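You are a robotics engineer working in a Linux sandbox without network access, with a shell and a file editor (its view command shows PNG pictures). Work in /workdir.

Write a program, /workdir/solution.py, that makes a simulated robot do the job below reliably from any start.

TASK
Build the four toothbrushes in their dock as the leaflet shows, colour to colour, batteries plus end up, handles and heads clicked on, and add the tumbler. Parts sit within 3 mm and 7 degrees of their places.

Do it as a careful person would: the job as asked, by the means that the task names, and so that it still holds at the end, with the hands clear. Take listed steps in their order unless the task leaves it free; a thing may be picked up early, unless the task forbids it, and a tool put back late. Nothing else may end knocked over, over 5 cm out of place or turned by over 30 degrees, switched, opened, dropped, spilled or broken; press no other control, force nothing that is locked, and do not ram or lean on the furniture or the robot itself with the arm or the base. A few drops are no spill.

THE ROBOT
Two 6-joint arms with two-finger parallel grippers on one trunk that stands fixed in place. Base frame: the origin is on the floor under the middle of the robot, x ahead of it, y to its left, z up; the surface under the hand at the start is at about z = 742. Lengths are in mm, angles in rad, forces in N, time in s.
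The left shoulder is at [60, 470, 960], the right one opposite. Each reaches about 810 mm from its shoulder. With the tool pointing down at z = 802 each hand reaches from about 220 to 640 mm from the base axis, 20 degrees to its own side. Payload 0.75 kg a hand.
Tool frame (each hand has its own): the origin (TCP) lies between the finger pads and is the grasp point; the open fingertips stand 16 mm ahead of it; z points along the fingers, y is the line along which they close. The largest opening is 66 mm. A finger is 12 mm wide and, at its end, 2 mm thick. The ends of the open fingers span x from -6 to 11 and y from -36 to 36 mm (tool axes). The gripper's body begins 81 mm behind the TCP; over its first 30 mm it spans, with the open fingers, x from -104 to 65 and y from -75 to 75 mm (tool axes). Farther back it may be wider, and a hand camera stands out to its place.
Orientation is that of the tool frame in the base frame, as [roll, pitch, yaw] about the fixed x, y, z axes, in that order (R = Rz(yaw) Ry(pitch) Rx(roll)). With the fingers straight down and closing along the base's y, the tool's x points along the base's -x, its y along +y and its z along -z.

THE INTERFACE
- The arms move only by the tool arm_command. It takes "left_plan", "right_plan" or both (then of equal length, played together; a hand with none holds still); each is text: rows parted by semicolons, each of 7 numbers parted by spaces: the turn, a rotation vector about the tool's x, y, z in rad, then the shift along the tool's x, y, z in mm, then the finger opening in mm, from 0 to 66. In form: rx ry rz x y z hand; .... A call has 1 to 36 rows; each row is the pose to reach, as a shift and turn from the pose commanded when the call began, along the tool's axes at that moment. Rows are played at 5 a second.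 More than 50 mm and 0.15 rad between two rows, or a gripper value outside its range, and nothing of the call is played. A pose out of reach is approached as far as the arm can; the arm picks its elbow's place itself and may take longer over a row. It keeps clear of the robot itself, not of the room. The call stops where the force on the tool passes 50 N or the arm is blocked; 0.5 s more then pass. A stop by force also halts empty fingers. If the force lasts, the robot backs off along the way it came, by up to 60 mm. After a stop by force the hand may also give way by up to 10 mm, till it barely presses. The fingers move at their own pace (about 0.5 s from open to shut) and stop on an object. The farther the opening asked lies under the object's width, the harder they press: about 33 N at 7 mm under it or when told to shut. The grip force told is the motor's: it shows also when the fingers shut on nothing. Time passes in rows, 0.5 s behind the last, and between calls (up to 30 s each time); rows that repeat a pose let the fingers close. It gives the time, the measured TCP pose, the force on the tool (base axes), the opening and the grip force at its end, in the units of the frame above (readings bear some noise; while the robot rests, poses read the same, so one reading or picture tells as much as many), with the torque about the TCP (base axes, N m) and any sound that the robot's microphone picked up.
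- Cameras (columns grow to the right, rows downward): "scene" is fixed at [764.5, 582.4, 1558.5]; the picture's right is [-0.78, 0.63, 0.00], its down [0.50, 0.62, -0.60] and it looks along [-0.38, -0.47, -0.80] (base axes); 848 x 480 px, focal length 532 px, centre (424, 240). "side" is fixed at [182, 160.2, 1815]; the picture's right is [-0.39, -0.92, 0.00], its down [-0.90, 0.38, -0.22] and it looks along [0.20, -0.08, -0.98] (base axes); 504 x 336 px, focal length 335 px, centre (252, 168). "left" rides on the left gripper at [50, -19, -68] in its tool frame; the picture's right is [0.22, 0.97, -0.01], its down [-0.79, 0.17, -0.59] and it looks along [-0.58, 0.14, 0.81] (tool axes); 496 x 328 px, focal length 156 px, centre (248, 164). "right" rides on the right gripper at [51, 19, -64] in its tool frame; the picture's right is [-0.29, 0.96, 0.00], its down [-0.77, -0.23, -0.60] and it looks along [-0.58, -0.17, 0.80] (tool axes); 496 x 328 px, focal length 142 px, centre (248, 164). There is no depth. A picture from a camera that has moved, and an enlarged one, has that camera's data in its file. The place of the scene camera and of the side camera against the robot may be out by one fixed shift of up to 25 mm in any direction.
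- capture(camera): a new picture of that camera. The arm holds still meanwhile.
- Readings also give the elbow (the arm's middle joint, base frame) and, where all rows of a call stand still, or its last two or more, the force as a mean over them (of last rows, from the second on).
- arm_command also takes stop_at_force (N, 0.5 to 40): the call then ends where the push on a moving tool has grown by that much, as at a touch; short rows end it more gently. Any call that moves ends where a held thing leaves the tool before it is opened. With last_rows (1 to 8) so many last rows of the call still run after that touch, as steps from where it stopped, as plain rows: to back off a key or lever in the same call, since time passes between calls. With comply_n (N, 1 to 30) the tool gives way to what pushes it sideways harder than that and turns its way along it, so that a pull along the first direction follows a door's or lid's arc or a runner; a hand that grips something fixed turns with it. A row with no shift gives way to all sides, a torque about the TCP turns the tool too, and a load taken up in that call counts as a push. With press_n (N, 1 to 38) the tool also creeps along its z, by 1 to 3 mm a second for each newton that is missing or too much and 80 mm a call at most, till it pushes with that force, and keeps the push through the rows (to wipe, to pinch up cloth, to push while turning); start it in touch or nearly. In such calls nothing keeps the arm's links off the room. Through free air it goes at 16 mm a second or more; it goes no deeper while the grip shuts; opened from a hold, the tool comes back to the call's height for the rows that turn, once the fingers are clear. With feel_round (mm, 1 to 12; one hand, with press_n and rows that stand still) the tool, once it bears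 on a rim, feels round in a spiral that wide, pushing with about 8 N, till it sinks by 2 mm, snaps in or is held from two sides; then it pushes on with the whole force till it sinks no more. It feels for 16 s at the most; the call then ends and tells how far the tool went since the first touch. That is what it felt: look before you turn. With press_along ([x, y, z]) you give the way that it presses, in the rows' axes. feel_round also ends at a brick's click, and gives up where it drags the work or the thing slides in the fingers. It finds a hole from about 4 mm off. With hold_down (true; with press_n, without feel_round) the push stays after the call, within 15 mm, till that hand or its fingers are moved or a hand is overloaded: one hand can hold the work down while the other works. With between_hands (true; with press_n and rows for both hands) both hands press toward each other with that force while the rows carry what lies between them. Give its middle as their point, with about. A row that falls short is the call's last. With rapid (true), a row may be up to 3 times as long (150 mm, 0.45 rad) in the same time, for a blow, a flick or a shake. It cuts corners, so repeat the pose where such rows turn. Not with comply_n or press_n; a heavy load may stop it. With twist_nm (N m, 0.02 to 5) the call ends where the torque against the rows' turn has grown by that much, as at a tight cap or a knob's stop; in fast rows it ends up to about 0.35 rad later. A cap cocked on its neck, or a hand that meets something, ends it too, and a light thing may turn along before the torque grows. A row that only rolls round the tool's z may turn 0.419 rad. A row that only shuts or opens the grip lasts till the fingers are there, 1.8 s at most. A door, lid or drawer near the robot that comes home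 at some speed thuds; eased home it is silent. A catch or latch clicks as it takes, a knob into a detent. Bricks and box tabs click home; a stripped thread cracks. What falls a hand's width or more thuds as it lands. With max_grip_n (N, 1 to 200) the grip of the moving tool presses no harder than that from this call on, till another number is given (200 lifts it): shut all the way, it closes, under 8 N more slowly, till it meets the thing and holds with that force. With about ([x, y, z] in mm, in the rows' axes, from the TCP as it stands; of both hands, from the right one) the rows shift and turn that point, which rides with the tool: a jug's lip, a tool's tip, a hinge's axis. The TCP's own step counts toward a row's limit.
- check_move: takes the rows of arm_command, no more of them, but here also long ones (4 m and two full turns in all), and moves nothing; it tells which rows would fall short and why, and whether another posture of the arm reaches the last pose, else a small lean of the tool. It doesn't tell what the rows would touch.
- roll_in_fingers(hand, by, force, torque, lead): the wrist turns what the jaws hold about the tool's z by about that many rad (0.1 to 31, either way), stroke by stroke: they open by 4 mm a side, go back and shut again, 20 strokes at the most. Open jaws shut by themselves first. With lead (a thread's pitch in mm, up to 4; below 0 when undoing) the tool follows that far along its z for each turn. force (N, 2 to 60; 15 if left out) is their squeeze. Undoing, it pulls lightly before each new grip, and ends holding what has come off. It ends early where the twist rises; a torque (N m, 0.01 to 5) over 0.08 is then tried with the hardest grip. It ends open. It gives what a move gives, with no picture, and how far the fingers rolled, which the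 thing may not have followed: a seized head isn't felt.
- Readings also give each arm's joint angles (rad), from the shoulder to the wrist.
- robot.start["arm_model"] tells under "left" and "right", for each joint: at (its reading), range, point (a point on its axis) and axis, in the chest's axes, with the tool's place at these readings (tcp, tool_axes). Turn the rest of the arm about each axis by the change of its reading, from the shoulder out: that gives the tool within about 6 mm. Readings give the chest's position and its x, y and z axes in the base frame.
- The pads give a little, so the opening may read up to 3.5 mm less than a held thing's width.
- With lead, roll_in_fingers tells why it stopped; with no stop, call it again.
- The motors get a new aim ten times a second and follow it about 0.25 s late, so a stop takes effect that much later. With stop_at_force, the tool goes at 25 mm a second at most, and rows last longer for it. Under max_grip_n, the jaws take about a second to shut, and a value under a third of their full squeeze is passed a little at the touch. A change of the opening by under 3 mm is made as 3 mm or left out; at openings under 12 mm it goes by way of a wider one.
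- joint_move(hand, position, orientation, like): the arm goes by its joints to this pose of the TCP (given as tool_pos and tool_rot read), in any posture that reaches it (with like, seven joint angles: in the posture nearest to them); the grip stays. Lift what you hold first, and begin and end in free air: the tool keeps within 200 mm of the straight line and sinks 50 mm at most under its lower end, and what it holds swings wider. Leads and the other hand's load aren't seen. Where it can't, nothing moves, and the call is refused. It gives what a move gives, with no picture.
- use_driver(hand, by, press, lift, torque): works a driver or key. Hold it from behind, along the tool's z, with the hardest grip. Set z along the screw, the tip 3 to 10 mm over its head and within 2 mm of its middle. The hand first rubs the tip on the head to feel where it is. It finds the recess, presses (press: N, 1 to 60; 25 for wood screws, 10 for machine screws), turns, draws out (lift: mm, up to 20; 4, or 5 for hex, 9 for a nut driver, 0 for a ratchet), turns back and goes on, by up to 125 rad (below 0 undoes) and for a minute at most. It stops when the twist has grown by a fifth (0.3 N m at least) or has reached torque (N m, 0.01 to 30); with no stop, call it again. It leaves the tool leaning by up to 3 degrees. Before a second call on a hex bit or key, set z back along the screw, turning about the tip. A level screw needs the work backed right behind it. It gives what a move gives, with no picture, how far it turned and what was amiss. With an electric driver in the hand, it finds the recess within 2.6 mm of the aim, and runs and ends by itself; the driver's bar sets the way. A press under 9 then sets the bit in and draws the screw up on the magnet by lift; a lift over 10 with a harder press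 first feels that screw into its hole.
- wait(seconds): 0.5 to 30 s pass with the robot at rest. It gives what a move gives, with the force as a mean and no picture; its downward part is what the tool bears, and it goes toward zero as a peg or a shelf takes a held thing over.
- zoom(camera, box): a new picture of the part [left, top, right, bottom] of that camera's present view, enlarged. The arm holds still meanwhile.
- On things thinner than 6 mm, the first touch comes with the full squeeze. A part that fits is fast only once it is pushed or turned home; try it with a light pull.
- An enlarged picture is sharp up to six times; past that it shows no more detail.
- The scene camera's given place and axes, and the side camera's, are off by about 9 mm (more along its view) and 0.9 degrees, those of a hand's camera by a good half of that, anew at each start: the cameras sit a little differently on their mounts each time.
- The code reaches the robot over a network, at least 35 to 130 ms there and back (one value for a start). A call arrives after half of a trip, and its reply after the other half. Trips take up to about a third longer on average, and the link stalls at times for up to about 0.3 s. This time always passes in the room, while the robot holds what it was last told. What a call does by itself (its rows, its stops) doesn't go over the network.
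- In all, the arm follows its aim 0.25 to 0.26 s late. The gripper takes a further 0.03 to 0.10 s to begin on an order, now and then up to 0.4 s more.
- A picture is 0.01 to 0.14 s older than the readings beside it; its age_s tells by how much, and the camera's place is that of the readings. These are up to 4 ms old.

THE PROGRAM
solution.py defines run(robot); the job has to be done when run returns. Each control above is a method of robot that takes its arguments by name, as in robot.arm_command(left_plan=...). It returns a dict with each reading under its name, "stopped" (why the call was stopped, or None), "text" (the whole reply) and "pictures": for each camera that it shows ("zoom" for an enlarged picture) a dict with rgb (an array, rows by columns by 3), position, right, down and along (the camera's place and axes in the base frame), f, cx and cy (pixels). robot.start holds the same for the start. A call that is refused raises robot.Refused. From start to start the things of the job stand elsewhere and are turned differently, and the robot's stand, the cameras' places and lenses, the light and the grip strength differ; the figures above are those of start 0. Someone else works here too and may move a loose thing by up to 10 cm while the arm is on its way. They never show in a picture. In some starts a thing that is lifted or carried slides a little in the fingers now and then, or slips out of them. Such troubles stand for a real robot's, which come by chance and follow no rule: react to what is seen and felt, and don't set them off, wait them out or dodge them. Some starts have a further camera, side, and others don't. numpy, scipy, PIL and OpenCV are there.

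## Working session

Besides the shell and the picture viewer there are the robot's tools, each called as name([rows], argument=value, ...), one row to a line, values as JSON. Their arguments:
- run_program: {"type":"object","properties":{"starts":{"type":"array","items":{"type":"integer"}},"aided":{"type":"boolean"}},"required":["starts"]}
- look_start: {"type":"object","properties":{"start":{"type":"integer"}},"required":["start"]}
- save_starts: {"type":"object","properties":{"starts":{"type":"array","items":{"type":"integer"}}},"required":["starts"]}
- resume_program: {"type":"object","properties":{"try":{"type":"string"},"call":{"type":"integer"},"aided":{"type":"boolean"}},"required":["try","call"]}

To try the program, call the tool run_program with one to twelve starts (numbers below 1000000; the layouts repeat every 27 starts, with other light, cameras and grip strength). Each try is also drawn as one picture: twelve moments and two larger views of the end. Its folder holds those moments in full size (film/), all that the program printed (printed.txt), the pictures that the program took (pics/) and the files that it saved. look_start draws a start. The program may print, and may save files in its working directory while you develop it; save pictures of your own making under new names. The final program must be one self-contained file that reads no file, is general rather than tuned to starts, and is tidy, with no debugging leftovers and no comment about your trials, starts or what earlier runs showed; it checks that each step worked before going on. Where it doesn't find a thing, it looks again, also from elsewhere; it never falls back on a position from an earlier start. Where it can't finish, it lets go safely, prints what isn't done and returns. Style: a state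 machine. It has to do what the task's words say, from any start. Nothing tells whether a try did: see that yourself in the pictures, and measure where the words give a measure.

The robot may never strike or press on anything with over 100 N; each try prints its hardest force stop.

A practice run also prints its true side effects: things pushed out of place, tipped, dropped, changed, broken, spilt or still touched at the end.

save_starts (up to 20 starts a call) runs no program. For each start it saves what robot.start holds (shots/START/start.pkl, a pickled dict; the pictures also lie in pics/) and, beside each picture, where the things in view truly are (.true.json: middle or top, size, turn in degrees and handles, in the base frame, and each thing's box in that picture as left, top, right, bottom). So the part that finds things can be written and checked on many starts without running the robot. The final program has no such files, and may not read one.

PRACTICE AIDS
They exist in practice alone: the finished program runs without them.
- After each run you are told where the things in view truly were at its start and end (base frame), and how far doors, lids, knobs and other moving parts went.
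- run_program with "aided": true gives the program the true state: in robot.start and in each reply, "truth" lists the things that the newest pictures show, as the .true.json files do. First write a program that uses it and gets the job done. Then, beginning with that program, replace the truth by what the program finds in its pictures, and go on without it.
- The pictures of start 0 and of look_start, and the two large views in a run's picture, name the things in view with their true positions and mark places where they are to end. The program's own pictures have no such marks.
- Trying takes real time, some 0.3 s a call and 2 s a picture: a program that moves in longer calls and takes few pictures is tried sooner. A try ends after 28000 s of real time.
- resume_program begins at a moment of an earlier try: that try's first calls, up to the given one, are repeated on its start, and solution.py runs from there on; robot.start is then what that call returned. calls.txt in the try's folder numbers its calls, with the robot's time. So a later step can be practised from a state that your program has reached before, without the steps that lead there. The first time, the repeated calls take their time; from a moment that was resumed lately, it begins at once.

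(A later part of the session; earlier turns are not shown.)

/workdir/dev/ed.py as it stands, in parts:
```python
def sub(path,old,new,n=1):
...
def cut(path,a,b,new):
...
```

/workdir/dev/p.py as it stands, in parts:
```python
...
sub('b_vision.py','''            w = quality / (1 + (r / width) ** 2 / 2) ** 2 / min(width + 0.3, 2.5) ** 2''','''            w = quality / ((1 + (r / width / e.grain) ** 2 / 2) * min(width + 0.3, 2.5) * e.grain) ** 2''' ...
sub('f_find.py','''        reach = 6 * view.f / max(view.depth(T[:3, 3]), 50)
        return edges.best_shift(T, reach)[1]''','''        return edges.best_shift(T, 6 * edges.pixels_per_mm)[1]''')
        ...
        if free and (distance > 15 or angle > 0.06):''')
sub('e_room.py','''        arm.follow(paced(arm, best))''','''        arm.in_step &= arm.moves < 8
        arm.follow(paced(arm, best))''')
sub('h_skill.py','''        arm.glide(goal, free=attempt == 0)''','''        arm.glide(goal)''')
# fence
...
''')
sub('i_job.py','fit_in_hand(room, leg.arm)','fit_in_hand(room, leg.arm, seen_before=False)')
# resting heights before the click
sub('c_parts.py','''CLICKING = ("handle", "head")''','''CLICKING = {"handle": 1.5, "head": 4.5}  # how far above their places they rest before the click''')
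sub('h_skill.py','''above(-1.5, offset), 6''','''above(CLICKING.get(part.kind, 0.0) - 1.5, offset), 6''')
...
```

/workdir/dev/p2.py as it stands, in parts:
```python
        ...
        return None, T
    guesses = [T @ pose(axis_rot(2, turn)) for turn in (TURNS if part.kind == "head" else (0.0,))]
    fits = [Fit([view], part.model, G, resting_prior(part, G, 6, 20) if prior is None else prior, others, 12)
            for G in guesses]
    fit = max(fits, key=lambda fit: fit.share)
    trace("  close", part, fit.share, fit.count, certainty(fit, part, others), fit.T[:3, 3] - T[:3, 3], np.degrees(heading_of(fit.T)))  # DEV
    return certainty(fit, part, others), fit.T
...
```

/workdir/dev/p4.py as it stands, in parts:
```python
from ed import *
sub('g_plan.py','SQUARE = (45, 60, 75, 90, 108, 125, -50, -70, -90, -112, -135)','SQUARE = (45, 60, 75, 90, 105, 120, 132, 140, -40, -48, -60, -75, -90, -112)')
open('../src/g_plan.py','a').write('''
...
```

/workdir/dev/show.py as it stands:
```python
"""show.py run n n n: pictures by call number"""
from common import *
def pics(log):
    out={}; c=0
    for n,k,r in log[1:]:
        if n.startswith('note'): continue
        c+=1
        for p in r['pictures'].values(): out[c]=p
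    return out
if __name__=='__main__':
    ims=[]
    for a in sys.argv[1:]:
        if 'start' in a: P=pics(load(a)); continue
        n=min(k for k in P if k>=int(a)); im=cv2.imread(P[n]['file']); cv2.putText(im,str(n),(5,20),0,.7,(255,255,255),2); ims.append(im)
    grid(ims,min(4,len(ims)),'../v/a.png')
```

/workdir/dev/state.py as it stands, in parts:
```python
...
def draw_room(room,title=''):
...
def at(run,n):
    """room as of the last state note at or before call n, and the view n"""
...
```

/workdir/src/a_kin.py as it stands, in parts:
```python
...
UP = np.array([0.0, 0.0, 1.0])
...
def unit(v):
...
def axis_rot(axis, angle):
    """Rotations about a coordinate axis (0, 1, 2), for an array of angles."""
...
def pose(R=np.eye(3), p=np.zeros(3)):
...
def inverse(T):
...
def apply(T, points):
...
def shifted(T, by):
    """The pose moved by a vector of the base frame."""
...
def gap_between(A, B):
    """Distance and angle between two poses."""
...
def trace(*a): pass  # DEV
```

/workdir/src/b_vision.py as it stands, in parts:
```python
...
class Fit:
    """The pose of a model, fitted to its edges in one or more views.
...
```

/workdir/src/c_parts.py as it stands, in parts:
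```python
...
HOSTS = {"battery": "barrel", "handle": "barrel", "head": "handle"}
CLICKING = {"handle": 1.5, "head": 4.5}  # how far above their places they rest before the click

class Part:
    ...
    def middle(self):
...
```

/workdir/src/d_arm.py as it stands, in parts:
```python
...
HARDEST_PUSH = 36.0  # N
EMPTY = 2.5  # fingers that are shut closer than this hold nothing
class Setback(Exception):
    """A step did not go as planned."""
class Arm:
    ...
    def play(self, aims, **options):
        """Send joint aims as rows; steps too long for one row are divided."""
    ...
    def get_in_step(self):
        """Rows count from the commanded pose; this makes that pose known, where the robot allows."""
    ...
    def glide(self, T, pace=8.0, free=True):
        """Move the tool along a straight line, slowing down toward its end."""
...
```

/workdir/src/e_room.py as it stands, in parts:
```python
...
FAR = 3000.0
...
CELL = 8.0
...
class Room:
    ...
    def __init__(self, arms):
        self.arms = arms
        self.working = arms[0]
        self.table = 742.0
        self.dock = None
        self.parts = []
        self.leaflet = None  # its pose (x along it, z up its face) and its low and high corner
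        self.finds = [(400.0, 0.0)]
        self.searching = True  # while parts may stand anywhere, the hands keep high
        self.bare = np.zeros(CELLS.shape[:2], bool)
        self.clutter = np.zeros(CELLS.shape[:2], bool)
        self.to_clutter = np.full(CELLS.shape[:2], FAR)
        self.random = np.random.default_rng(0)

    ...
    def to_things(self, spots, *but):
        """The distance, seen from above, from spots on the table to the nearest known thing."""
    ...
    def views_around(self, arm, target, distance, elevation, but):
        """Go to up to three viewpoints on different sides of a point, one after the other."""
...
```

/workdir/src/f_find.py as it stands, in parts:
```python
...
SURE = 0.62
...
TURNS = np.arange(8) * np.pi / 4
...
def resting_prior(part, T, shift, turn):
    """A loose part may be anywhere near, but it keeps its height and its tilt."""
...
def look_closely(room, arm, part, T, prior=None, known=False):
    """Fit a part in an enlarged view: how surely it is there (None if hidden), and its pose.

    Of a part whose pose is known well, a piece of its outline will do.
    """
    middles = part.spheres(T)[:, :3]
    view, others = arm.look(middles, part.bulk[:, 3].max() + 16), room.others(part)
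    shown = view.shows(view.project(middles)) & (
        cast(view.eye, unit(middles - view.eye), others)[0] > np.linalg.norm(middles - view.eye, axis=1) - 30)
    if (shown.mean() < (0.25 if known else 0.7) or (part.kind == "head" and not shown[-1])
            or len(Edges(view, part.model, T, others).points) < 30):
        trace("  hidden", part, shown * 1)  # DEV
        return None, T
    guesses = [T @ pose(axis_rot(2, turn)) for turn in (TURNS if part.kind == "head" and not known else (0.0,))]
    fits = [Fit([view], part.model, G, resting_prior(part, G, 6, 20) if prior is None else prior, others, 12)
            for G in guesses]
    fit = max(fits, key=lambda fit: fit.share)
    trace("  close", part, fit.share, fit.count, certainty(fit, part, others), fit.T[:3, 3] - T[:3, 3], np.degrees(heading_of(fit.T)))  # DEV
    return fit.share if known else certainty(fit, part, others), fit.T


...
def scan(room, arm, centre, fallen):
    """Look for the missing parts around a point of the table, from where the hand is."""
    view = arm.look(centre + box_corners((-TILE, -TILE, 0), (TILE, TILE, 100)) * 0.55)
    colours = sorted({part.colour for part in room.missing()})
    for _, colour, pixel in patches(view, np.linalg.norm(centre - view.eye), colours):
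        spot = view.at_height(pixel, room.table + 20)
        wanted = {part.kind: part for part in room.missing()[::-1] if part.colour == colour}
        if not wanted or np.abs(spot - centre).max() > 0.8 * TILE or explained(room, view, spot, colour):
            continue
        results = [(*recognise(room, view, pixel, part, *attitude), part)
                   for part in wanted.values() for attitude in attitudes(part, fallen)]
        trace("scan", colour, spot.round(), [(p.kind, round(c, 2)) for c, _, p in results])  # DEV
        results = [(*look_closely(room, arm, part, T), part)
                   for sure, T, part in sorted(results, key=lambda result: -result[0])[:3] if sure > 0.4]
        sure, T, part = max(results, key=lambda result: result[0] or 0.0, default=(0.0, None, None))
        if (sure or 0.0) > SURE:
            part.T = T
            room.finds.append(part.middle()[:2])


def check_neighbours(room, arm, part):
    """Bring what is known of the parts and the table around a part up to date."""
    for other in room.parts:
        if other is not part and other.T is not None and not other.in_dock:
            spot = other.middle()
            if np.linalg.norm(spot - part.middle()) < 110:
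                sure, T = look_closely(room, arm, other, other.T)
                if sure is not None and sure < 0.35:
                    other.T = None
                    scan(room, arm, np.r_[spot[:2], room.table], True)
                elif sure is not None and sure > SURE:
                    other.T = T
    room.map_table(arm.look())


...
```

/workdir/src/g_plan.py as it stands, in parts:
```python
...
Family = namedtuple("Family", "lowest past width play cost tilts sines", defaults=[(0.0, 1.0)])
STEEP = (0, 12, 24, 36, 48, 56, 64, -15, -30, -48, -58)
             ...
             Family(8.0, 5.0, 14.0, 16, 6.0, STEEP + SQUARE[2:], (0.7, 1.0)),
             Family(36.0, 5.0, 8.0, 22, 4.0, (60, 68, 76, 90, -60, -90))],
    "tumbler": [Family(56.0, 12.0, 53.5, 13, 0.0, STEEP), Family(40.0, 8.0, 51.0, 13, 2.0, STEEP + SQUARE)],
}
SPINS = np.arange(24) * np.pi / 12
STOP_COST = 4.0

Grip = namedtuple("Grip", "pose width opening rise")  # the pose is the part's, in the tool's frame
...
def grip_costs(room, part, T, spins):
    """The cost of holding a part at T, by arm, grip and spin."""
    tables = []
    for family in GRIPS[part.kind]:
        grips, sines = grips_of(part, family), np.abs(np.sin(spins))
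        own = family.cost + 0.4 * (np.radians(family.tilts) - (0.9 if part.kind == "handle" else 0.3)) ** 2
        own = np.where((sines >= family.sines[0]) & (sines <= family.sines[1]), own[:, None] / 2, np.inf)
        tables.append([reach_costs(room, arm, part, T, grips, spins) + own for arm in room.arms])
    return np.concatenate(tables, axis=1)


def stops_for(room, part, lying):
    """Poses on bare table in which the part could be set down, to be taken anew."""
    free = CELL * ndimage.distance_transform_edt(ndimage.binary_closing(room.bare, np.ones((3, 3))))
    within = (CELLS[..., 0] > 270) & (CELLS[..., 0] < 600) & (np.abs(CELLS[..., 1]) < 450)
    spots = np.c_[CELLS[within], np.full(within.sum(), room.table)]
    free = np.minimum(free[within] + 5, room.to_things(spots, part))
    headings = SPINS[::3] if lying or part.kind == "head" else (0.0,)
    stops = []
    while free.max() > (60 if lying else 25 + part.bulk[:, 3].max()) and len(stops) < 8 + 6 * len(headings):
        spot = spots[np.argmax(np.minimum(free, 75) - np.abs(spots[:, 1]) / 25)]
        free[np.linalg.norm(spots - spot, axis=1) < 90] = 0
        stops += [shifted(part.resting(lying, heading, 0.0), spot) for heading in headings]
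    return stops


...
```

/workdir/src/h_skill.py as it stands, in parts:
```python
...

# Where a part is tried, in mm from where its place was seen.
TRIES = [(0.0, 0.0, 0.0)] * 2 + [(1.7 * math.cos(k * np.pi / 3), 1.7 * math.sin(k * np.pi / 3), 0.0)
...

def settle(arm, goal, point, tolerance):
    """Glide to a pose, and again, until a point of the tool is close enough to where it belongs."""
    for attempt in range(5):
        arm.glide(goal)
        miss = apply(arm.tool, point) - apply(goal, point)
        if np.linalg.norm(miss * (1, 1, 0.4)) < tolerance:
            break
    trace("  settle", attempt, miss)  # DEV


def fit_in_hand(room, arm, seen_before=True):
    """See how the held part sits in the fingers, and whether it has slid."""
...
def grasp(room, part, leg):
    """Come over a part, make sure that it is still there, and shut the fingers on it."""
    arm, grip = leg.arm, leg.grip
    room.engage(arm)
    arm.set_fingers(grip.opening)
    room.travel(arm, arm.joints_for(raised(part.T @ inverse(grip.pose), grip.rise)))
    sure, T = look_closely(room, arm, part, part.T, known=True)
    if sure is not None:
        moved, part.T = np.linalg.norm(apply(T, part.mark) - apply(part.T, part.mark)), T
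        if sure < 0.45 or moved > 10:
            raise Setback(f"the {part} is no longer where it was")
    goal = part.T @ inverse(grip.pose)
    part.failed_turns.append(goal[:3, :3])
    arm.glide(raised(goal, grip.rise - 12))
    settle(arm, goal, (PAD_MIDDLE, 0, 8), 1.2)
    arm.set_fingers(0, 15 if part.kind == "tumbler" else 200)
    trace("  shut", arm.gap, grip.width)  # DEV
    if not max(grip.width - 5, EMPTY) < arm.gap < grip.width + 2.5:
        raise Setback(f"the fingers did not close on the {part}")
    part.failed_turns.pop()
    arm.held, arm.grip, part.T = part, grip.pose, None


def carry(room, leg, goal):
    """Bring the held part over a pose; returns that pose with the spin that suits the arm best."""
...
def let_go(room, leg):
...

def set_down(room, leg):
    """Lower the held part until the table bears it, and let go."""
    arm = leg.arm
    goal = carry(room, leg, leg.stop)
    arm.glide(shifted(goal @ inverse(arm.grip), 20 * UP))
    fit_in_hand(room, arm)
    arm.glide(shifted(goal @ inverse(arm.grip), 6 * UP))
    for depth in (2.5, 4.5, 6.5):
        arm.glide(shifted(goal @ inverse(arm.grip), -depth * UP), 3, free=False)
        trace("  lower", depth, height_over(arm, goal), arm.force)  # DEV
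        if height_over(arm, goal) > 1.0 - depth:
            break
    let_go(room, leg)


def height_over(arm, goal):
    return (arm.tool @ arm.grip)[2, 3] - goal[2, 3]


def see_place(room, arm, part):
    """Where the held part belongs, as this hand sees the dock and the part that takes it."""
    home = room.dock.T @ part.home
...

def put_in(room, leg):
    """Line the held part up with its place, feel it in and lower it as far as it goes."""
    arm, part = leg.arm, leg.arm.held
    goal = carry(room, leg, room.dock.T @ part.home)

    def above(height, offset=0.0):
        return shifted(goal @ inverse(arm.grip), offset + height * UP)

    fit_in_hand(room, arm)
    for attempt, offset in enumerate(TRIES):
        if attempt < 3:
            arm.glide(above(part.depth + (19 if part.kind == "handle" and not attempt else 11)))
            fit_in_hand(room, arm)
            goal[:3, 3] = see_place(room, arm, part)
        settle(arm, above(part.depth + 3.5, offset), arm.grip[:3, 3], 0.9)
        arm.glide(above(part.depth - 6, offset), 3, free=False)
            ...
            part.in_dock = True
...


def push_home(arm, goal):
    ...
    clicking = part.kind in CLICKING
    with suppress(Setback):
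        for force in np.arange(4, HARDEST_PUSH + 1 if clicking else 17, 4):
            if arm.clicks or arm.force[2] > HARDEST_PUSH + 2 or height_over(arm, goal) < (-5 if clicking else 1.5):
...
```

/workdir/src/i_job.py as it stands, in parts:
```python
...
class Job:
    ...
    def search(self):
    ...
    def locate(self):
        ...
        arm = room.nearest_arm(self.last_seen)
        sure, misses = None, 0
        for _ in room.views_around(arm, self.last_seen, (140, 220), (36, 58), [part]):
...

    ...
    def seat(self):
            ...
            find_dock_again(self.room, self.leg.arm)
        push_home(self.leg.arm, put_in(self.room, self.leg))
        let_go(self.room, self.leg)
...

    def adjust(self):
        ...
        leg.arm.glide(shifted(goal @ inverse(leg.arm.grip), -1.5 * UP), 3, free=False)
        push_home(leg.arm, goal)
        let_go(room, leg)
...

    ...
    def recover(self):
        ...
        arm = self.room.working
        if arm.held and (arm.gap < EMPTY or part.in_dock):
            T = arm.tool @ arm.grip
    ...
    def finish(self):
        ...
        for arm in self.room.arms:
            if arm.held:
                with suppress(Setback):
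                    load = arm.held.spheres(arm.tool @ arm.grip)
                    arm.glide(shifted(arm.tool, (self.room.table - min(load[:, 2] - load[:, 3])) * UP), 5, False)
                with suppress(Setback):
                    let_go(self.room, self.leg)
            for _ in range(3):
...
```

```bash
cd /workdir/dev && for k in barrel battery handle tumbler; do python summ.py 014 $k | grep -v '^014' | awk '{n=gsub(/\|/,"|"); c[n]++} END{for(k in c) printf "%s tries:%s  ",k,c[k]; print ""}'; done; python summ.py 014 handle | cut -c1-250 | head -42; python summ.py 014 barrel | grep '|.*|' | cut -c1-250;  python summ.py 014 battery | grep '|.*|' | cut -c1-250
```

```text
1 tries:31  2 tries:1  
1 tries:32  
1 tries:27  2 tries:3  4 tries:1  6 tries:1  
1 tries:8  
014_start0
 [394] blue handle R (1,76) | s0(0.4 0.5) e(0.3 0.6 -6.2 F4) d(0.6 0.7 1.1 F5) p24(1.4 0.8 -1.0 F27 c1) o(-0.7 0.2 0.2)
 [426] purple handle R (0,60) | s3(-0.2 0.4) e(1.6 3.7 4.0 F9) | s4(-0.2 -1.2) e(0.4 -0.8 -6.5 F4) d(0.9 0.3 1.0 F6) p24(0.7 0.9 -0.8 F28 c1) o(-0.3 0.7 0.0)
 [495] green handle R (0,60) | s0(-0.0 0.3) e(0.9 2.0 -0.1 F5) | s0(0.1 -0.1) e(1.1 2.0 -0.6 F6) | s0(0.2 -0.6) e(2.0 1.0 -0.3 F7) | s2(0.2 0.5) e(0.8 3.4 2.8 F6) | s4(0.5 0.7) e(1.8 2.4 2.1 F9) | s0(0.3 0.3) e(-0.9 -1.2 -5.9 F3) d(-1.2 -0.5 0.8 F2) 
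 [550] orange handle R (0,52) | s4(0.2 1.4) e(0.5 -1.1 -7.3 F2) d(0.2 0.2 0.7 F3) p28(0.2 0.9 -1.4 F27 c1) o(-0.6 0.5 -0.6)
014_start1
 [373] blue handle R (0,76) | s0(-0.0 0.1) e(0.2 0.0 -5.5 F4) d(0.8 0.5 1.6 F6) p12(0.8 0.4 0.1 F16 c1) o(-0.1 1.0 0.8)
 [404] purple handle R (0,-60) | s0(0.1 -0.2) e(0.6 0.2 -5.3 F4) d(0.5 0.8 1.7 F6) p12(0.4 0.8 0.1 F17 c1) o(-0.6 0.0 0.9)
 [454] green handle L (0,52) | s1(0.5 0.1) e(1.6 -1.8 0.2 F7) | s0(-0.4 -0.4) e(1.8 -2.2 -3.4 F2) d(-0.2 -0.7 0.8 F4) p16(-0.2 -0.0 -0.8 F18 c1) o(-0.5 -0.0 0.7)
 [493] orange handle R (0,60) | s1(-0.2 -0.7) e(0.4 0.4 -5.4 F4) d(0.4 0.5 1.8 F6) p12(0.2 1.0 0.1 F15 c1) o(-0.5 0.3 0.9)
014_start2
 [333] blue handle L (0,76) | s1(0.3 0.5) e(0.1 -0.1 -5.4 F4) d(0.4 -0.2 0.6 F6) o(-0.1 0.4 0.5)
 [361] purple handle L (0,60) | s0(-0.1 -0.0) e(-0.1 0.1 -6.0 F3) d(-0.1 -0.6 1.0 F4) p4(0.5 0.1 0.2 F6 c1) o(0.5 0.5 0.6)
 [389] green handle L (4,75) | s3(-0.6 -0.1) e(0.9 -0.5 -5.6 F3) d(1.1 -0.2 1.4 F4) p4(0.8 -0.1 0.3 F8 c1) o(-0.7 0.0 0.4)
 [443] orange handle L (0,68) | s2(-0.2 0.2) e(0.4 0.2 -5.5 F3) d(0.9 -0.0 1.1 F5) p4(0.9 0.3 0.4 F7 c1) o(-0.3 0.3 0.6)
014_start3
 [369] blue handle R (2,75) | s0(-0.2 0.8) e(1.4 0.6 -6.1 F3) d(0.6 0.3 1.2 F2) p4(-0.1 -0.1 -0.1 F4 c1) o(0.2 0.4 0.3)
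 [397] purple handle R (0,60) | s1(0.3 0.1) e(-0.2 -0.1 -6.8 F3) d(-0.0 0.4 1.2 F4) p4(0.6 0.3 0.1 F8 c1) o(-0.2 0.4 0.3)
 [451] green handle L (0,52) | s2(-0.2 -0.0) e(0.2 0.8 -6.1 F3) d(0.8 -0.5 1.1 F4) p8(-0.3 -0.6 -0.2 F12 c1) o(1.3 0.1 -0.8)
 [505] orange handle L (0,15) | s0(-0.5 0.4) e(-0.2 -0.5 -7.1 F3) d(0.6 -0.6 0.6 F-2) p16(-1.1 0.8 -0.9 F9 c1) o(0.7 -0.4 -1.4)
014_start4
 [352] blue handle R (1,76) | s0(-0.2 -0.5) e(0.5 1.1 -6.9 F4) d(0.5 1.2 1.3 F-4) p32(0.2 1.3 -1.1 F26 c1) o(0.8 -0.4 -0.0)
 [389] purple handle L (0,76) | s0(0.1 -0.2) e(0.3 -0.5 -5.2 F4) d(0.7 -0.4 1.6 F2) p24(0.8 -0.3 -0.3 F27 c1) o(0.8 0.3 0.3)
 [423] green handle R (0,60) | s0(-0.6 -0.2) e(0.4 1.1 -0.9 F9) | s0(0.2 -0.7) e(0.3 0.8 -6.2 F2) d(0.4 0.6 1.5 F4) p28(0.5 0.6 -0.7 F30 c1) o(-0.0 0.3 0.6)
 [464] orange handle R (0,60) | s0(0.2 -0.3) e(0.7 1.7 -3.5 F2) d(0.5 0.1 1.4 F4) p28(0.8 0.3 -1.1 F28 c1) o(-0.3 0.1 0.5)
014_start5
 [361] blue handle R (1,76) | s0(-0.4 -0.6) e(0.5 -0.1 -5.7 F5) d(0.4 0.7 1.8 F4) p4(0.1 0.4 0.7 F8 c1) o(-0.0 0.5 0.0)
 [391] purple handle R (0,76) | s0(0.8 0.2) e(0.3 0.2 -6.1 F4) d(0.7 0.6 1.2 F4) p4(0.5 0.3 0.0 F7 c1) o(-0.7 0.5 0.3)
 [421] green handle R (0,52) | s0(-0.1 -0.6) e(0.3 0.1 -6.4 F3) d(0.8 0.7 1.2 F3) p8(0.3 0.7 0.0 F10 c1) o(-0.4 0.7 -0.1)
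 [471] orange handle L (0,60) | s3(0.0 0.2) e(-0.8 -0.0 -6.7 F2) d(0.2 -0.8 0.6 F4) p8(-0.0 -0.6 -0.6 F9 c1) o(0.2 0.1 -0.5)
014_start6
 [414] blue handle R (0,60) | s0(-0.4 -0.5) e(0.3 0.2 -6.4 F3) d(0.5 1.2 2.1 F5) p24(0.5 1.1 0.8 F23 c1) o(0.5 -0.1 0.8)
 [450] purple handle R (0,60) | s0(0.1 0.1) e(0.1 0.8 -6.3 F2) d(0.7 1.4 1.6 F2) p28(1.0 0.1 -0.4 F31 c1) o(0.5 0.3 0.6)
 [485] green handle R (0,68) | s0(-0.2 0.1) e(-0.4 0.1 -6.2 F3) d(-0.0 0.3 1.6 F2) p24(1.0 1.8 -0.1 F29 c1) o(-0.1 -1.1 1.0)
 [518] orange handle R (0,60) | s0(0.0 0.5) e(-1.3 -0.3 -7.0 F2) d(-0.1 0.5 1.1 F4) p24(0.8 0.9 -0.4 F28 c1) o(0.5 -0.4 0.5)
014_start7
 [391] blue handle R (0,60) | s3(0.4 0.1) e(1.3 2.6 0.4 F6) | s1(0.4 -0.0) e(0.8 1.9 -0.3 F7) | s0(0.7 -0.1) e(3.1 1.8 1.5 F7) | s1(-0.5 -0.5) e(-0.9 0.7 -5.5 F3) d(-0.9 0.6 1.9 F3) p12(-0.7 0.5 0.6 F16 c1) o(-0.0 0.1 0.5)
 [439] purple handle L (0,60) | s0(-0.3 -0.5) e(-0.3 -1.3 -5.5 F2) d(0.2 -1.9 2.5 F2) p12(0.6 -0.7 -0.1 F13 c1) o(-0.2 -0.4 0.4)
 [471] green handle R (2,75) | s0(0.2 0.3) e(0.4 0.4 -5.7 F3) d(0.4 0.7 1.0 F2) p16(0.8 0.8 -0.4 F19 c1) o(0.4 0.2 0.6)
 [505] orange handle R (0,52) | s3(-0.5 -0.5) e(-0.8 -0.4 -6.1 F5) d(0.3 -0.2 1.8 F3) p16(0.7 0.8 0.1 F18 c1) o(0.4 -0.2 0.5)
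 [189] purple barrel L (0,-30) | s4(0.1 -1.1) e(-0.4 -1.2 -2.5 F10) | s0(0.4 0.3) e(-1.1 -0.0 -5.6 F2) d(-0.1 -0.9 0.5 F7) o(0.4 0.3 0.3)
```

```bash
cd /workdir/runs && grep -h "inhand" 014*/trace.txt | awk '{b=$3; r=$5; k=int(b*10); c[k]++} END{for(k=0;k<=10;k++) printf "%d:%d ",k,c[k]; print ""}'; grep "inhand" 014*/trace.txt | awk '$5>$3+0.05' | cut -c5-150 | sed 's/trace.txt://'; grep SETBACK 014*/trace.txt | cut -c5-150| sed 's/trace.txt://'
```

```text
0:0 1:0 2:1 3:0 4:4 5:2 6:8 7:21 8:58 9:318 10:43 
start0/[720]   inhand 0.86 101 0.93 [-0.51  0.39 -0.93 -0.11 -0.66 -0.08] gap 12.70
start0/[756]   inhand 0.91 32 0.97 [ 0.07  0.71  0.    1.13 -0.25  0.01] gap 52.30
start1/[612]   inhand 0.91 105 0.99 [-0.13 -0.09 -0.47 -0.95 -0.19 -0.17] gap 11.90
start1/[643]   inhand 0.90 111 0.99 [-0.1   0.09 -0.42 -0.65 -0.45 -0.24] gap 11.90
start1/[677]   inhand 0.73 65 0.79 [ 0.13  0.19 -0.47  0.35  0.43  0.  ] gap 48.60
start2/[277]   inhand 0.91 75 0.99 [-0.4  -0.5   0.11 -0.42  0.47  0.  ] gap 11.80
start2/[393]   inhand 0.90 104 1.00 [ 0.14 -0.29 -0.03 -0.16  0.04 -0.01] gap 4.20
start2/[543]   inhand 0.85 96 1.00 [ 0.29 -0.06 -0.8  -1.22  1.12  0.3 ] gap 11.50
start2/[736]   inhand 0.55 72 0.98 [ 0.75  0.07  1.11 -1.56  0.31 -0.4 ] gap 11.80
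start2/[743]   inhand 0.86 113 0.94 [ 0.05  0.26  0.07  0.32  0.18 -0.31] gap 11.50
start2/[752]   inhand 0.88 115 0.97 [ 0.02  0.28  0.02  0.21 -0.08 -0.11] gap 11.50
start2/[782]   inhand 0.63 81 0.98 [-0.01  0.75  0.12  0.63  0.09 -0.12] gap 11.50
start2/[847]   inhand 0.92 119 0.98 [ 0.27  0.18  0.37 -0.1   0.22 -0.13] gap 11.50
start2/[883]   inhand 0.64 54 0.82 [ 0.31 -0.14  0.64 -0.56  0.53 -0.01] gap 46.80
start3/[141]   inhand 0.72 63 0.94 [-2.01  0.94  2.76  0.28  0.8  -0.01] gap 25.50
start3/[582]   inhand 0.64 61 0.81 [-0.29 -0.76 -2.25 -1.24 -0.09  0.83] gap 12.90
start3/[600]   inhand 0.83 100 0.94 [-0.56 -0.02 -0.64 -1.15 -0.57  0.26] gap 12.90
start3/[663]   inhand 0.46 21 0.91 [ -2.41  -1.11 -10.7   -0.42   0.68  -0.2 ] gap 12.90
start3/[689]   inhand 0.56 67 0.90 [-1.05 -0.28  3.53 -1.49  8.    0.85] gap 9.60
start4/[355]   inhand 0.84 119 0.91 [ 0.11  0.21 -0.01  0.18 -0.1   0.02] gap 25.20
start4/[469]   inhand 0.41 59 0.94 [ 0.14  0.19 -6.64  0.08  0.01  0.01] gap 24.50
start4/[503]   inhand 0.70 78 0.86 [-0.09 -0.02  1.41 -1.13  1.06  0.84] gap 13.60
start4/[540]   inhand 0.43 51 0.95 [ 0.72  2.65 -1.98  1.   -1.34 -0.66] gap 13.30
start4/[614]   inhand 0.63 84 0.97 [-0.11  0.18 -0.22 -0.97  0.03 -0.17] gap 13.60
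start5/[396]   inhand 0.91 31 0.97 [-0.35 -0.03  0.13 -0.   -0.23  0.  ] gap 23.40
start5/[455]   inhand 0.27 32 0.89 [-2.69 -0.57 -1.45 -0.73 -0.75  0.01] gap 21.80
start5/[510]   inhand 0.42 44 0.97 [ 1.21  1.59 -2.36  1.17 -1.06  0.33] gap 12.50
start5/[575]   inhand 0.87 113 0.94 [-0.27  0.15 -0.6  -0.16 -0.64 -0.51] gap 12.50
start6/[523]   inhand 0.82 87 0.89 [-0.3  -0.32  0.02 -0.46  0.21  0.01] gap 25.10
start6/[553]   inhand 0.65 65 0.76 [-1.07  1.46  0.85 -0.87  1.21  0.06] gap 13.50
start6/[558]   inhand 0.74 93 0.87 [ 0.81 -0.5  -0.73 -1.75 -0.19 -0.06] gap 13.50
start6/[593]   inhand 0.70 86 0.90 [-0.48  0.12  0.51 -0.74  0.54  0.23] gap 13.50
start7/[410]   inhand 0.66 87 0.85 [-1.54  0.3   0.09  0.17  2.38 -0.02] gap 23.50
start7/[442]   inhand 0.85 115 0.92 [ 0.23  0.27  0.05  0.24 -0.17 -0.01] gap 23.20
start7/[614]   inhand 0.81 91 0.97 [-0.63  0.05  1.63 -1.13 -0.41 -0.47] gap 12.50
start7/[646]   inhand 0.94 104 1.00 [-0.12 -0.09  0.73 -0.75 -0.25 -0.23] gap 12.50
start2/[654] SETBACK the orange head is not seen where it was
start2/[776] SETBACK the orange head does not go in
start2/[815] SETBACK the orange head does not go in
start3/[717] SETBACK the orange head is not in its place
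start3/[981] SETBACK the orange head is not to be found
start3/[1249] SETBACK the orange head is not to be found
start6/[122] SETBACK the blue barrel is no longer where it was
start6/[128] SETBACK the blue barrel is not seen where it was
```

```bash
cd /workdir/dev && cat > an50.py <<'E'
from state import *
import sys
ims=[]
for s in range(8):
    room,_=at('014_start%d'%s,500)
    im=draw_room(room,'s%d'%s)
    h=[p for p in room.parts if p.kind=='head' and not p.in_dock and p.T is not None][0]
    for T in stops_for(room,h,False):
        p=T[:3,3]; cv2.circle(im,(int((684-p[1])*3/8),int((804-p[0])*3/8)),4,(0,0,0),1)
    ims.append(im)
cv2.imwrite('v/a.png',np.vstack([np.hstack(ims[i:i+2]) for i in range(0,8,2)]))
E
sed -n 50,70p state.py; python an50.py
```

```text
        p=Part(k,c,room.dock.scale,seat); p.T=T; p.in_dock,p.done,p.clicked=fl; room.parts.append(p)
    for a,(q,gap,held,grip) in zip(arms,st['arms']):
        a.q,a.gap,a.grip=q,gap,grip; a.held=None if held is None else room.parts[held]
    room.st=st; room.part=None if st['part'] is None else room.parts[st['part']]
    return room,(mkview(*V[n]) if n in V else None)
def named(room,name): return [p for p in room.parts if str(p)==name][0]
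```

View /workdir/dev/v/a.png

```text
The path /workdir/dev/v/a.png does not exist. Please provide a valid path.
```

```bash
cd /workdir && ls runs/014_start3 runs/014_start3/film | head -40
```

```text
runs/014_start3:
calls.txt
film
film.png
log.pkl
pics
printed.txt
solution.py
trace.txt

runs/014_start3/film:
00_0s.png
01_58s.png
02_111s.png
03_197s.png
04_308s.png
05_475s.png
06_693s.png
07_856s.png
08_1054s.png
09_1372s.png
10_1692s.png
11_1984s.png
```

```bash
cd /workdir/dev && grep -n "a.png" show.py | head -2; sed -i "s#'v/a.png'#'/workdir/v/a.png'#" an50.py && python an50.py && ls -la /workdir/v/a.png
```

```text
15:    grid(ims,min(4,len(ims)),'../v/a.png')
-rw-r--r-- 1 agent agent 60936 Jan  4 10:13 /workdir/v/a.png
```

View /workdir/v/a.png

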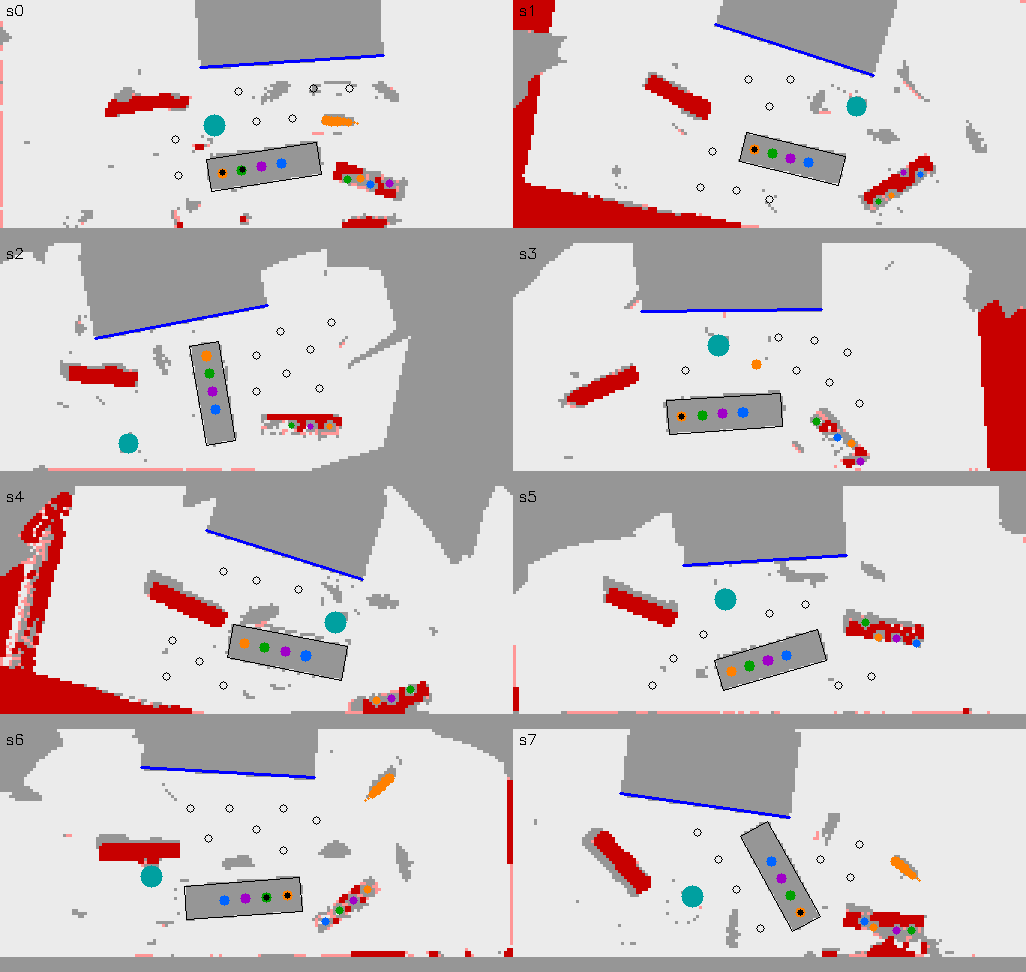

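View /workdir/runs/014_start3/film.png

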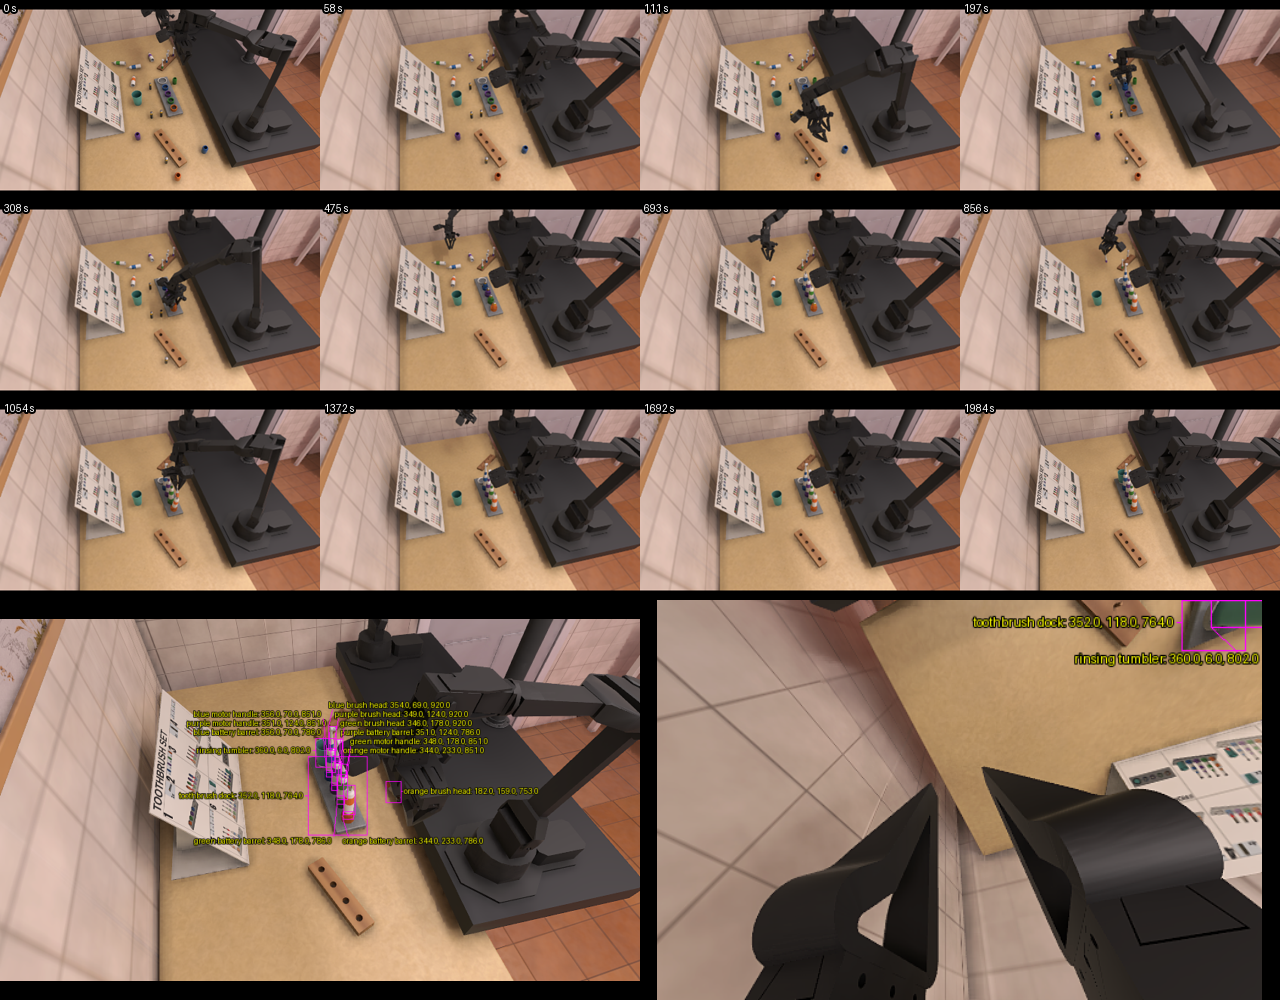

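```bash
cd /workdir/dev && cat > an51.py <<'E'
import glob,re,sys,collections,numpy as np
S=collections.defaultdict(list); L=collections.defaultdict(list); G=collections.defaultdict(list); LO=[]; P=collections.Counter()
for d in glob.glob('/workdir/runs/%s*'%sys.argv[1]):
    st=None
    for l in open(d+'/trace.txt'):
        w=l.split()
        if len(w)<2: continue
        if w[1]=='STATE': st=w[2]; first=True; kind=w[-1]
        if w[1]=='plan': m=re.search(r'end (\S+) side (\d) grip \((\d), (\S+)\)',l); fam=m[3]; P[kind,fam,m[4],m[1]]+=1
        if w[1]=='shut': S[kind,fam].append(round(float(w[2])-float(w[3]),1))
        if w[1] in('close','hidden') and first and st in('locate','take'):
            first=False; v=re.findall(r'-?\d+\.\d+',l); (L if st=='locate' else G)[kind].append(float(v[1 if st=='locate' else 0]) if w[1]=='close' else -1)
for k in sorted(S): print('shut',k,len(S[k]),np.percentile(S[k],[0,5,50,95,100]).round(1))
for k in L: print('locate',k,len(L[k]),sorted(L[k])[:9])
for k in G: print('pregrasp',k,len(G[k]),sorted(G[k])[:9])
print(sorted(P.items()))
E
python an51.py 014
```

```text
shut ('barrel', '0') 31 [-1.6 -1.6 -1.1 -0.6 -0.6]
shut ('barrel', '1') 1 [-1.5 -1.5 -1.5 -1.5 -1.5]
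shut ('battery', '0') 32 [-1.5 -1.5 -1.2 -1.  -1. ]
shut ('handle', '0') 32 [-2.7 -2.5 -2.1 -1.9 -1.8]
shut ('handle', '1') 3 [-2.1 -2.1 -1.9 -1.7 -1.7]
shut ('handle', '2') 2 [-1.4 -1.4 -1.2 -1.  -1. ]
shut ('handle', '4') 1 [-1.2 -1.2 -1.2 -1.2 -1.2]
shut ('head', '0') 36 [-2.7 -2.7 -2.2 -1.9  1.4]
shut ('head', '2') 1 [1.4 1.4 1.4 1.4 1.4]
shut ('tumbler', '0') 8 [-1.  -1.  -0.8 -0.1  0.1]
locate barrel 34 [0.0, 0.8, 0.84, 0.85, 0.86, 0.88, 0.89, 0.9, 0.91]
locate battery 32 [0.92, 0.94, 0.94, 0.94, 0.94, 0.96, 0.96, 0.97, 0.97]
locate handle 38 [0.86, 0.89, 0.91, 0.91, 0.92, 0.92, 0.93, 0.93, 0.94]
locate head 38 [0.0, 0.67, 0.79, 0.79, 0.8, 0.84, 0.84, 0.86, 0.87]
locate tumbler 8 [0.85, 0.89, 0.89, 0.9, 0.93, 0.94, 0.94, 0.95]
pregrasp barrel 33 [0.06, 0.82, 0.93, 0.93, 0.93, 0.93, 0.94, 0.94, 0.94]
pregrasp battery 32 [0.76, 0.76, 0.84, 0.86, 0.87, 0.88, 0.92, 0.92, 0.92]
pregrasp handle 38 [0.87, 0.89, 0.91, 0.93, 0.93, 0.93, 0.94, 0.94, 0.94]
pregrasp head 37 [0.74, 0.85, 0.87, 0.87, 0.88, 0.9, 0.92, 0.92, 0.92]
pregrasp tumbler 8 [0.76, 0.87, 0.87, 0.87, 0.91, 0.98, 0.99, 1.0]
[(('barrel', '0', '-15', '0'), 2), (('barrel', '0', '-30', '0'), 1), (('barrel', '0', '0', '0'), 8), (('barrel', '0', '12', '0'), 10), (('barrel', '0', '24', '0'), 10), (('barrel', '0', '36', '0'), 1), (('barrel', '1', '12', '0'), 1), (('battery', '0', '-15', '0'), 1), (('battery', '0', '0', '0'), 3), (('battery', '0', '12', '0'), 14), (('battery', '0', '24', '0'), 11), (('battery', '0', '36', '0'), 3), (('handle', '0', '-60', '0'), 1), (('handle', '0', '105', 'lying'), 1), (('handle', '0', '120', 'lying'), 1), (('handle', '0', '15', '0'), 1), (('handle', '0', '52', '0'), 5), (('handle', '0', '60', '0'), 13), (('handle', '0', '60', 'up'), 1), (('handle', '0', '68', '0'), 2), (('handle', '0',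 '76', '0'), 4), (('handle', '0', '76', 'lying'), 1), (('handle', '0', '90', 'lying'), 2), (('handle', '1', '76', '0'), 3), (('handle', '2', '75', '0'), 2), (('handle', '4', '75', '0'), 1), (('head', '0', '-15', 'up'), 1), (('head', '0', '-30', '0'), 1), (('head', '0', '-30', 'up'), 1), (('head', '0', '0', '0'), 7), (('head', '0', '12', '0'), 10), (('head', '0', '12', 'up'), 1), (('head', '0', '24', '0'), 11), (('head', '0', '36', '0'), 3), (('head', '0', '48', '0'), 1), (('head', '2', '60', 'up'), 1), (('tumbler', '0', '-30', '0'), 2), (('tumbler', '0', '24', '0'), 1), (('tumbler', '0', '36', '0'), 3), (('tumbler', '0', '56', '0'), 2)]
```

```bash
cd /workdir/dev && cat > p50.py <<'E'
from ed import *
# 1. grips that hide the part from the camera
sub('g_plan.py','''        own = family.cost + 0.4 * (np.radians(family.tilts) - (0.9 if part.kind == "handle" else 0.3)) ** 2
''','''        tilts = np.radians(family.tilts)
        own = family.cost + 0.4 * (tilts - (0.9 if part.kind == "handle" else 0.3)) ** 2
        own += (6 if part.kind == "head" else 2) * np.exp(-((tilts - END_ON) / 0.27) ** 2)
''')
sub('g_plan.py','''STOP_COST = 4.0
''','''END_ON = -0.56  # held at this angle, a part shows only its end to the camera
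STOP_COST = 4.0
''')
sub('g_plan.py','Family(36.0, 5.0, 8.0, 22, 4.0','Family(36.0, 5.0, 10.0, 20, 4.0')
sub('g_plan.py','Family(56.0, 12.0, 53.5, 13, 0.0, STEEP), Family(40.0, 8.0, 51.0, 13,','Family(56.0, 12.0, 54.5, 12, 0.0, STEEP), Family(40.0, 8.0, 52.0, 12,')
sub('h_skill.py','< arm.gap < grip.width + 2.5','< arm.gap < grip.width + 0.8')
# 4. stops
sub('g_plan.py','''    free = CELL * ndimage.distance_transform_edt(ndimage.binary_closing(room.bare, np.ones((3, 3))))
''','''    free = CELL * ndimage.distance_transform_edt(ndimage.uniform_filter(1.0 * room.bare, 3) > 0.7)
''')
sub('g_plan.py','''    free = np.minimum(free[within] + 5, room.to_things(spots, part))
''','''    free = np.min([free[within] + 8, room.to_things(spots, part), KDTree(room.uneven).query(spots[:, :2])[0] - 30], 0)
''')
sub('e_room.py','''        self.finds = [(400.0, 0.0)]
''','''        self.finds = [(400.0, 0.0)]  # where parts were seen
        self.uneven = [(FAR, FAR)]  # where a part rested higher than the table
''')
sub('f_find.py','''            room.finds.append(part.middle()[:2])
''','''            room.finds.append(part.middle()[:2])
            if T[2, 2] > 0.9 and T[2, 3] > room.table + 6:
                room.uneven.append(T[:2, 3])
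''')
cut('h_skill.py','def set_down(','def height_over','''def set_down(room, leg):
    """Lower the held part until the table bears it, and let go."""
    arm, part = leg.arm, leg.arm.held
    goal = carry(room, leg, leg.stop)
    arm.glide(shifted(goal @ inverse(arm.grip), 24 * UP))
    fit_in_hand(room, arm)
    arm.glide(shifted(goal @ inverse(arm.grip), 6 * UP), 5)
    for depth in (2.5, 4.5, 7.0, 10.0, 13.0):
        arm.glide(shifted(goal @ inverse(arm.grip), -depth * UP), 3, free=False)
        trace("  lower", depth, height_over(arm, goal), arm.force)  # DEV
        if height_over(arm, goal) > 1.0 - depth:
            break
    height = height_over(arm, goal)
    if height > 5:
        room.uneven.append(goal[:2, 3])
        raise Setback(f"something is in the way of the {part}")
    let_go(room, leg)
    part.T = shifted(part.T, -height * UP)


''')
# 2. heads: all turns
cut('f_find.py','    guesses = [T @ pose(axis_rot(2, turn)) for turn in (TURNS if part.kind == "head" and not known','    trace("  close"','''    guesses = [T @ pose(axis_rot(2, turn)) for turn in (TURNS if part.kind == "head" else (0.0,))]
    fits = [Fit([view], part.model, G, resting_prior(part, G, 6, 20) if prior is None else prior, others, 12)
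            for G in guesses]
    fit = max(fits, key=lambda fit: fit.share + 0.08 * (known and fit is fits[0]))
''')
sub('h_skill.py','''        moved, part.T = np.linalg.norm(apply(T, part.mark) - apply(part.T, part.mark)), T
        if sure < 0.45 or moved > 10:
''','''        moved = np.linalg.norm(apply(T, part.mark) - apply(part.T, part.mark))
        turned, part.T = gap_between(T, part.T)[1], T
        if sure < 0.45 or moved > 10 or turned > 0.3:
''')
cut('i_job.py','        sure, misses = None, 0','        check_neighbours','''        sightings = []
        for _ in room.views_around(arm, self.last_seen, (140, 220), (36, 58), [part]):
            sure, T = look_closely(room, arm, part, part.T)
            if sure is not None:
                sightings.append((sure, T))
                if sure > 0.82 or len(sightings) > 1 and not 0.25 < sure < SURE:
                    break
        sure, part.T = max(sightings, key=lambda sighting: sighting[0], default=(0.0, None))
        if sure < SURE:
            part.T = None
            raise Setback(f"the {part} is not seen where it was")
''')
# 5. entering
cut('h_skill.py','# Where a part is tried','def settle','''# Where a part is tried, in mm from where its place was seen: away from the shoulder, and sideways.
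# A part that is lowered onto a rim slides away from the shoulder, so most tries begin short.
TRIES = [(0, 0), (-1.3, 0), (-0.8, 1.6), (-0.8, -1.6), (-2.8, 0), (1.4, 0), (-0.6, 3), (-0.6, -3)]


''')
cut('h_skill.py','def put_in(',None,'''def push_down(arm, goal, height, hardest):
    """Push the held part straight down, harder step by step, until it clicks or is at that height."""
    light_touch, give = arm.aim, arm.give(arm.q)
    with suppress(Setback):
        for force in np.arange(4, hardest + 1, 4):
            if arm.clicks or arm.force[2] > HARDEST_PUSH + 2 or height_over(arm, goal) < height:
                break
            arm.play(np.linspace(arm.aim, light_touch + force * give, 4)[1:])
            trace("  push", force, (arm.tool @ arm.grip)[:3, 3] - goal[:3, 3], arm.force, arm.clicks)  # DEV
    reached = height_over(arm, goal) < height
    if arm.in_step and arm.aim is not light_touch:
        with suppress(Setback):
            arm.play(np.linspace(arm.aim, light_touch, 7)[1:])
    arm.get_in_step()
    return reached


def put_in(room, leg):
    """Line the held part up with its place, feel it in and lower it as far as it goes."""
    arm, part = leg.arm, leg.arm.held
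    goal = carry(room, leg, room.dock.T @ part.home)
    outward = unit((goal[:3, 3] - arm.kin.shoulder) * (1, 1, 0))

    def above(height, offset=0.0):
        return shifted(goal @ inverse(arm.grip), offset + height * UP)

    fit_in_hand(room, arm)
    for attempt, offset in enumerate(TRIES @ np.array([outward, np.cross(UP, outward)])):
        if attempt in (0, 1, 2, 5):
            arm.glide(above(part.depth + (19 if part.kind == "handle" and not attempt else 11)))
            fit_in_hand(room, arm)
            goal[:3, 3] = see_place(room, arm, part)
        settle(arm, above(part.depth + 3.5, offset), arm.grip[:3, 3], 0.9)
        arm.glide(above(part.depth - 6, offset), 3, free=False)
        trace("  enter", attempt, (arm.tool @ arm.grip)[:3, 3] - goal[:3, 3] - part.depth * UP, arm.force)  # DEV
        sunk = part.depth - height_over(arm, goal)
        if sunk > 1.0 and push_down(arm, goal, part.depth - (5.5 if part.kind == "head" else 3.3), 8):
            part.in_dock = True
            arm.glide(above(CLICKING.get(part.kind, 0.0) - 1.5, offset), 6, free=False)
            trace("  down", (arm.tool @ arm.grip)[:3, 3] - goal[:3, 3], arm.force)  # DEV
            return goal
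    raise Setback(f"the {part} does not go in")


def push_home(room, arm, goal):
    """Push the held part home; if a click fails to come, see that it has not been pushed off."""
    part = arm.held
    if part.kind in CLICKING:
        push_down(arm, goal, -5, HARDEST_PUSH)
        part.clicked |= arm.clicks > 0
        if not part.clicked:
            fit_in_hand(room, arm)
            if not over_home(room, arm):
                raise Setback(f"the {part} has come off")
    else:
        push_down(arm, goal, 1.5, 16)


def over_home(room, arm):
    """Whether the held part is in its place, if not all the way down."""
    offset = inverse(room.dock.T @ arm.held.home) @ arm.tool @ arm.grip
    return np.hypot(*offset[:2, 3]) < 6 and offset[2, 3] < arm.held.depth and offset[2, 2] > 0.97
''')
sub('c_parts.py','"head": 4.5}','"head": 6.5}')
sub('i_job.py','push_home(self.leg.arm, put_in(','push_home(self.room, self.leg.arm, put_in(')
sub('i_job.py','push_home(leg.arm, goal)','push_home(room, leg.arm, goal)')
cut('i_job.py','        if arm.held and (arm.gap < EMPTY or part.in_dock):','        with suppress(Setback):\n            if leg and not arm.held','''        if arm.held:
            part.in_dock = part.in_dock and over_home(room, arm)
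            if arm.gap < EMPTY or part.in_dock:
                self.last_seen, arm.held = (arm.tool @ arm.grip)[:3, 3], None
                part.T = room.dock.T @ part.home if part.in_dock else None
''')
E
python p50.py && python build.py && echo ok
```

```text
ok
```

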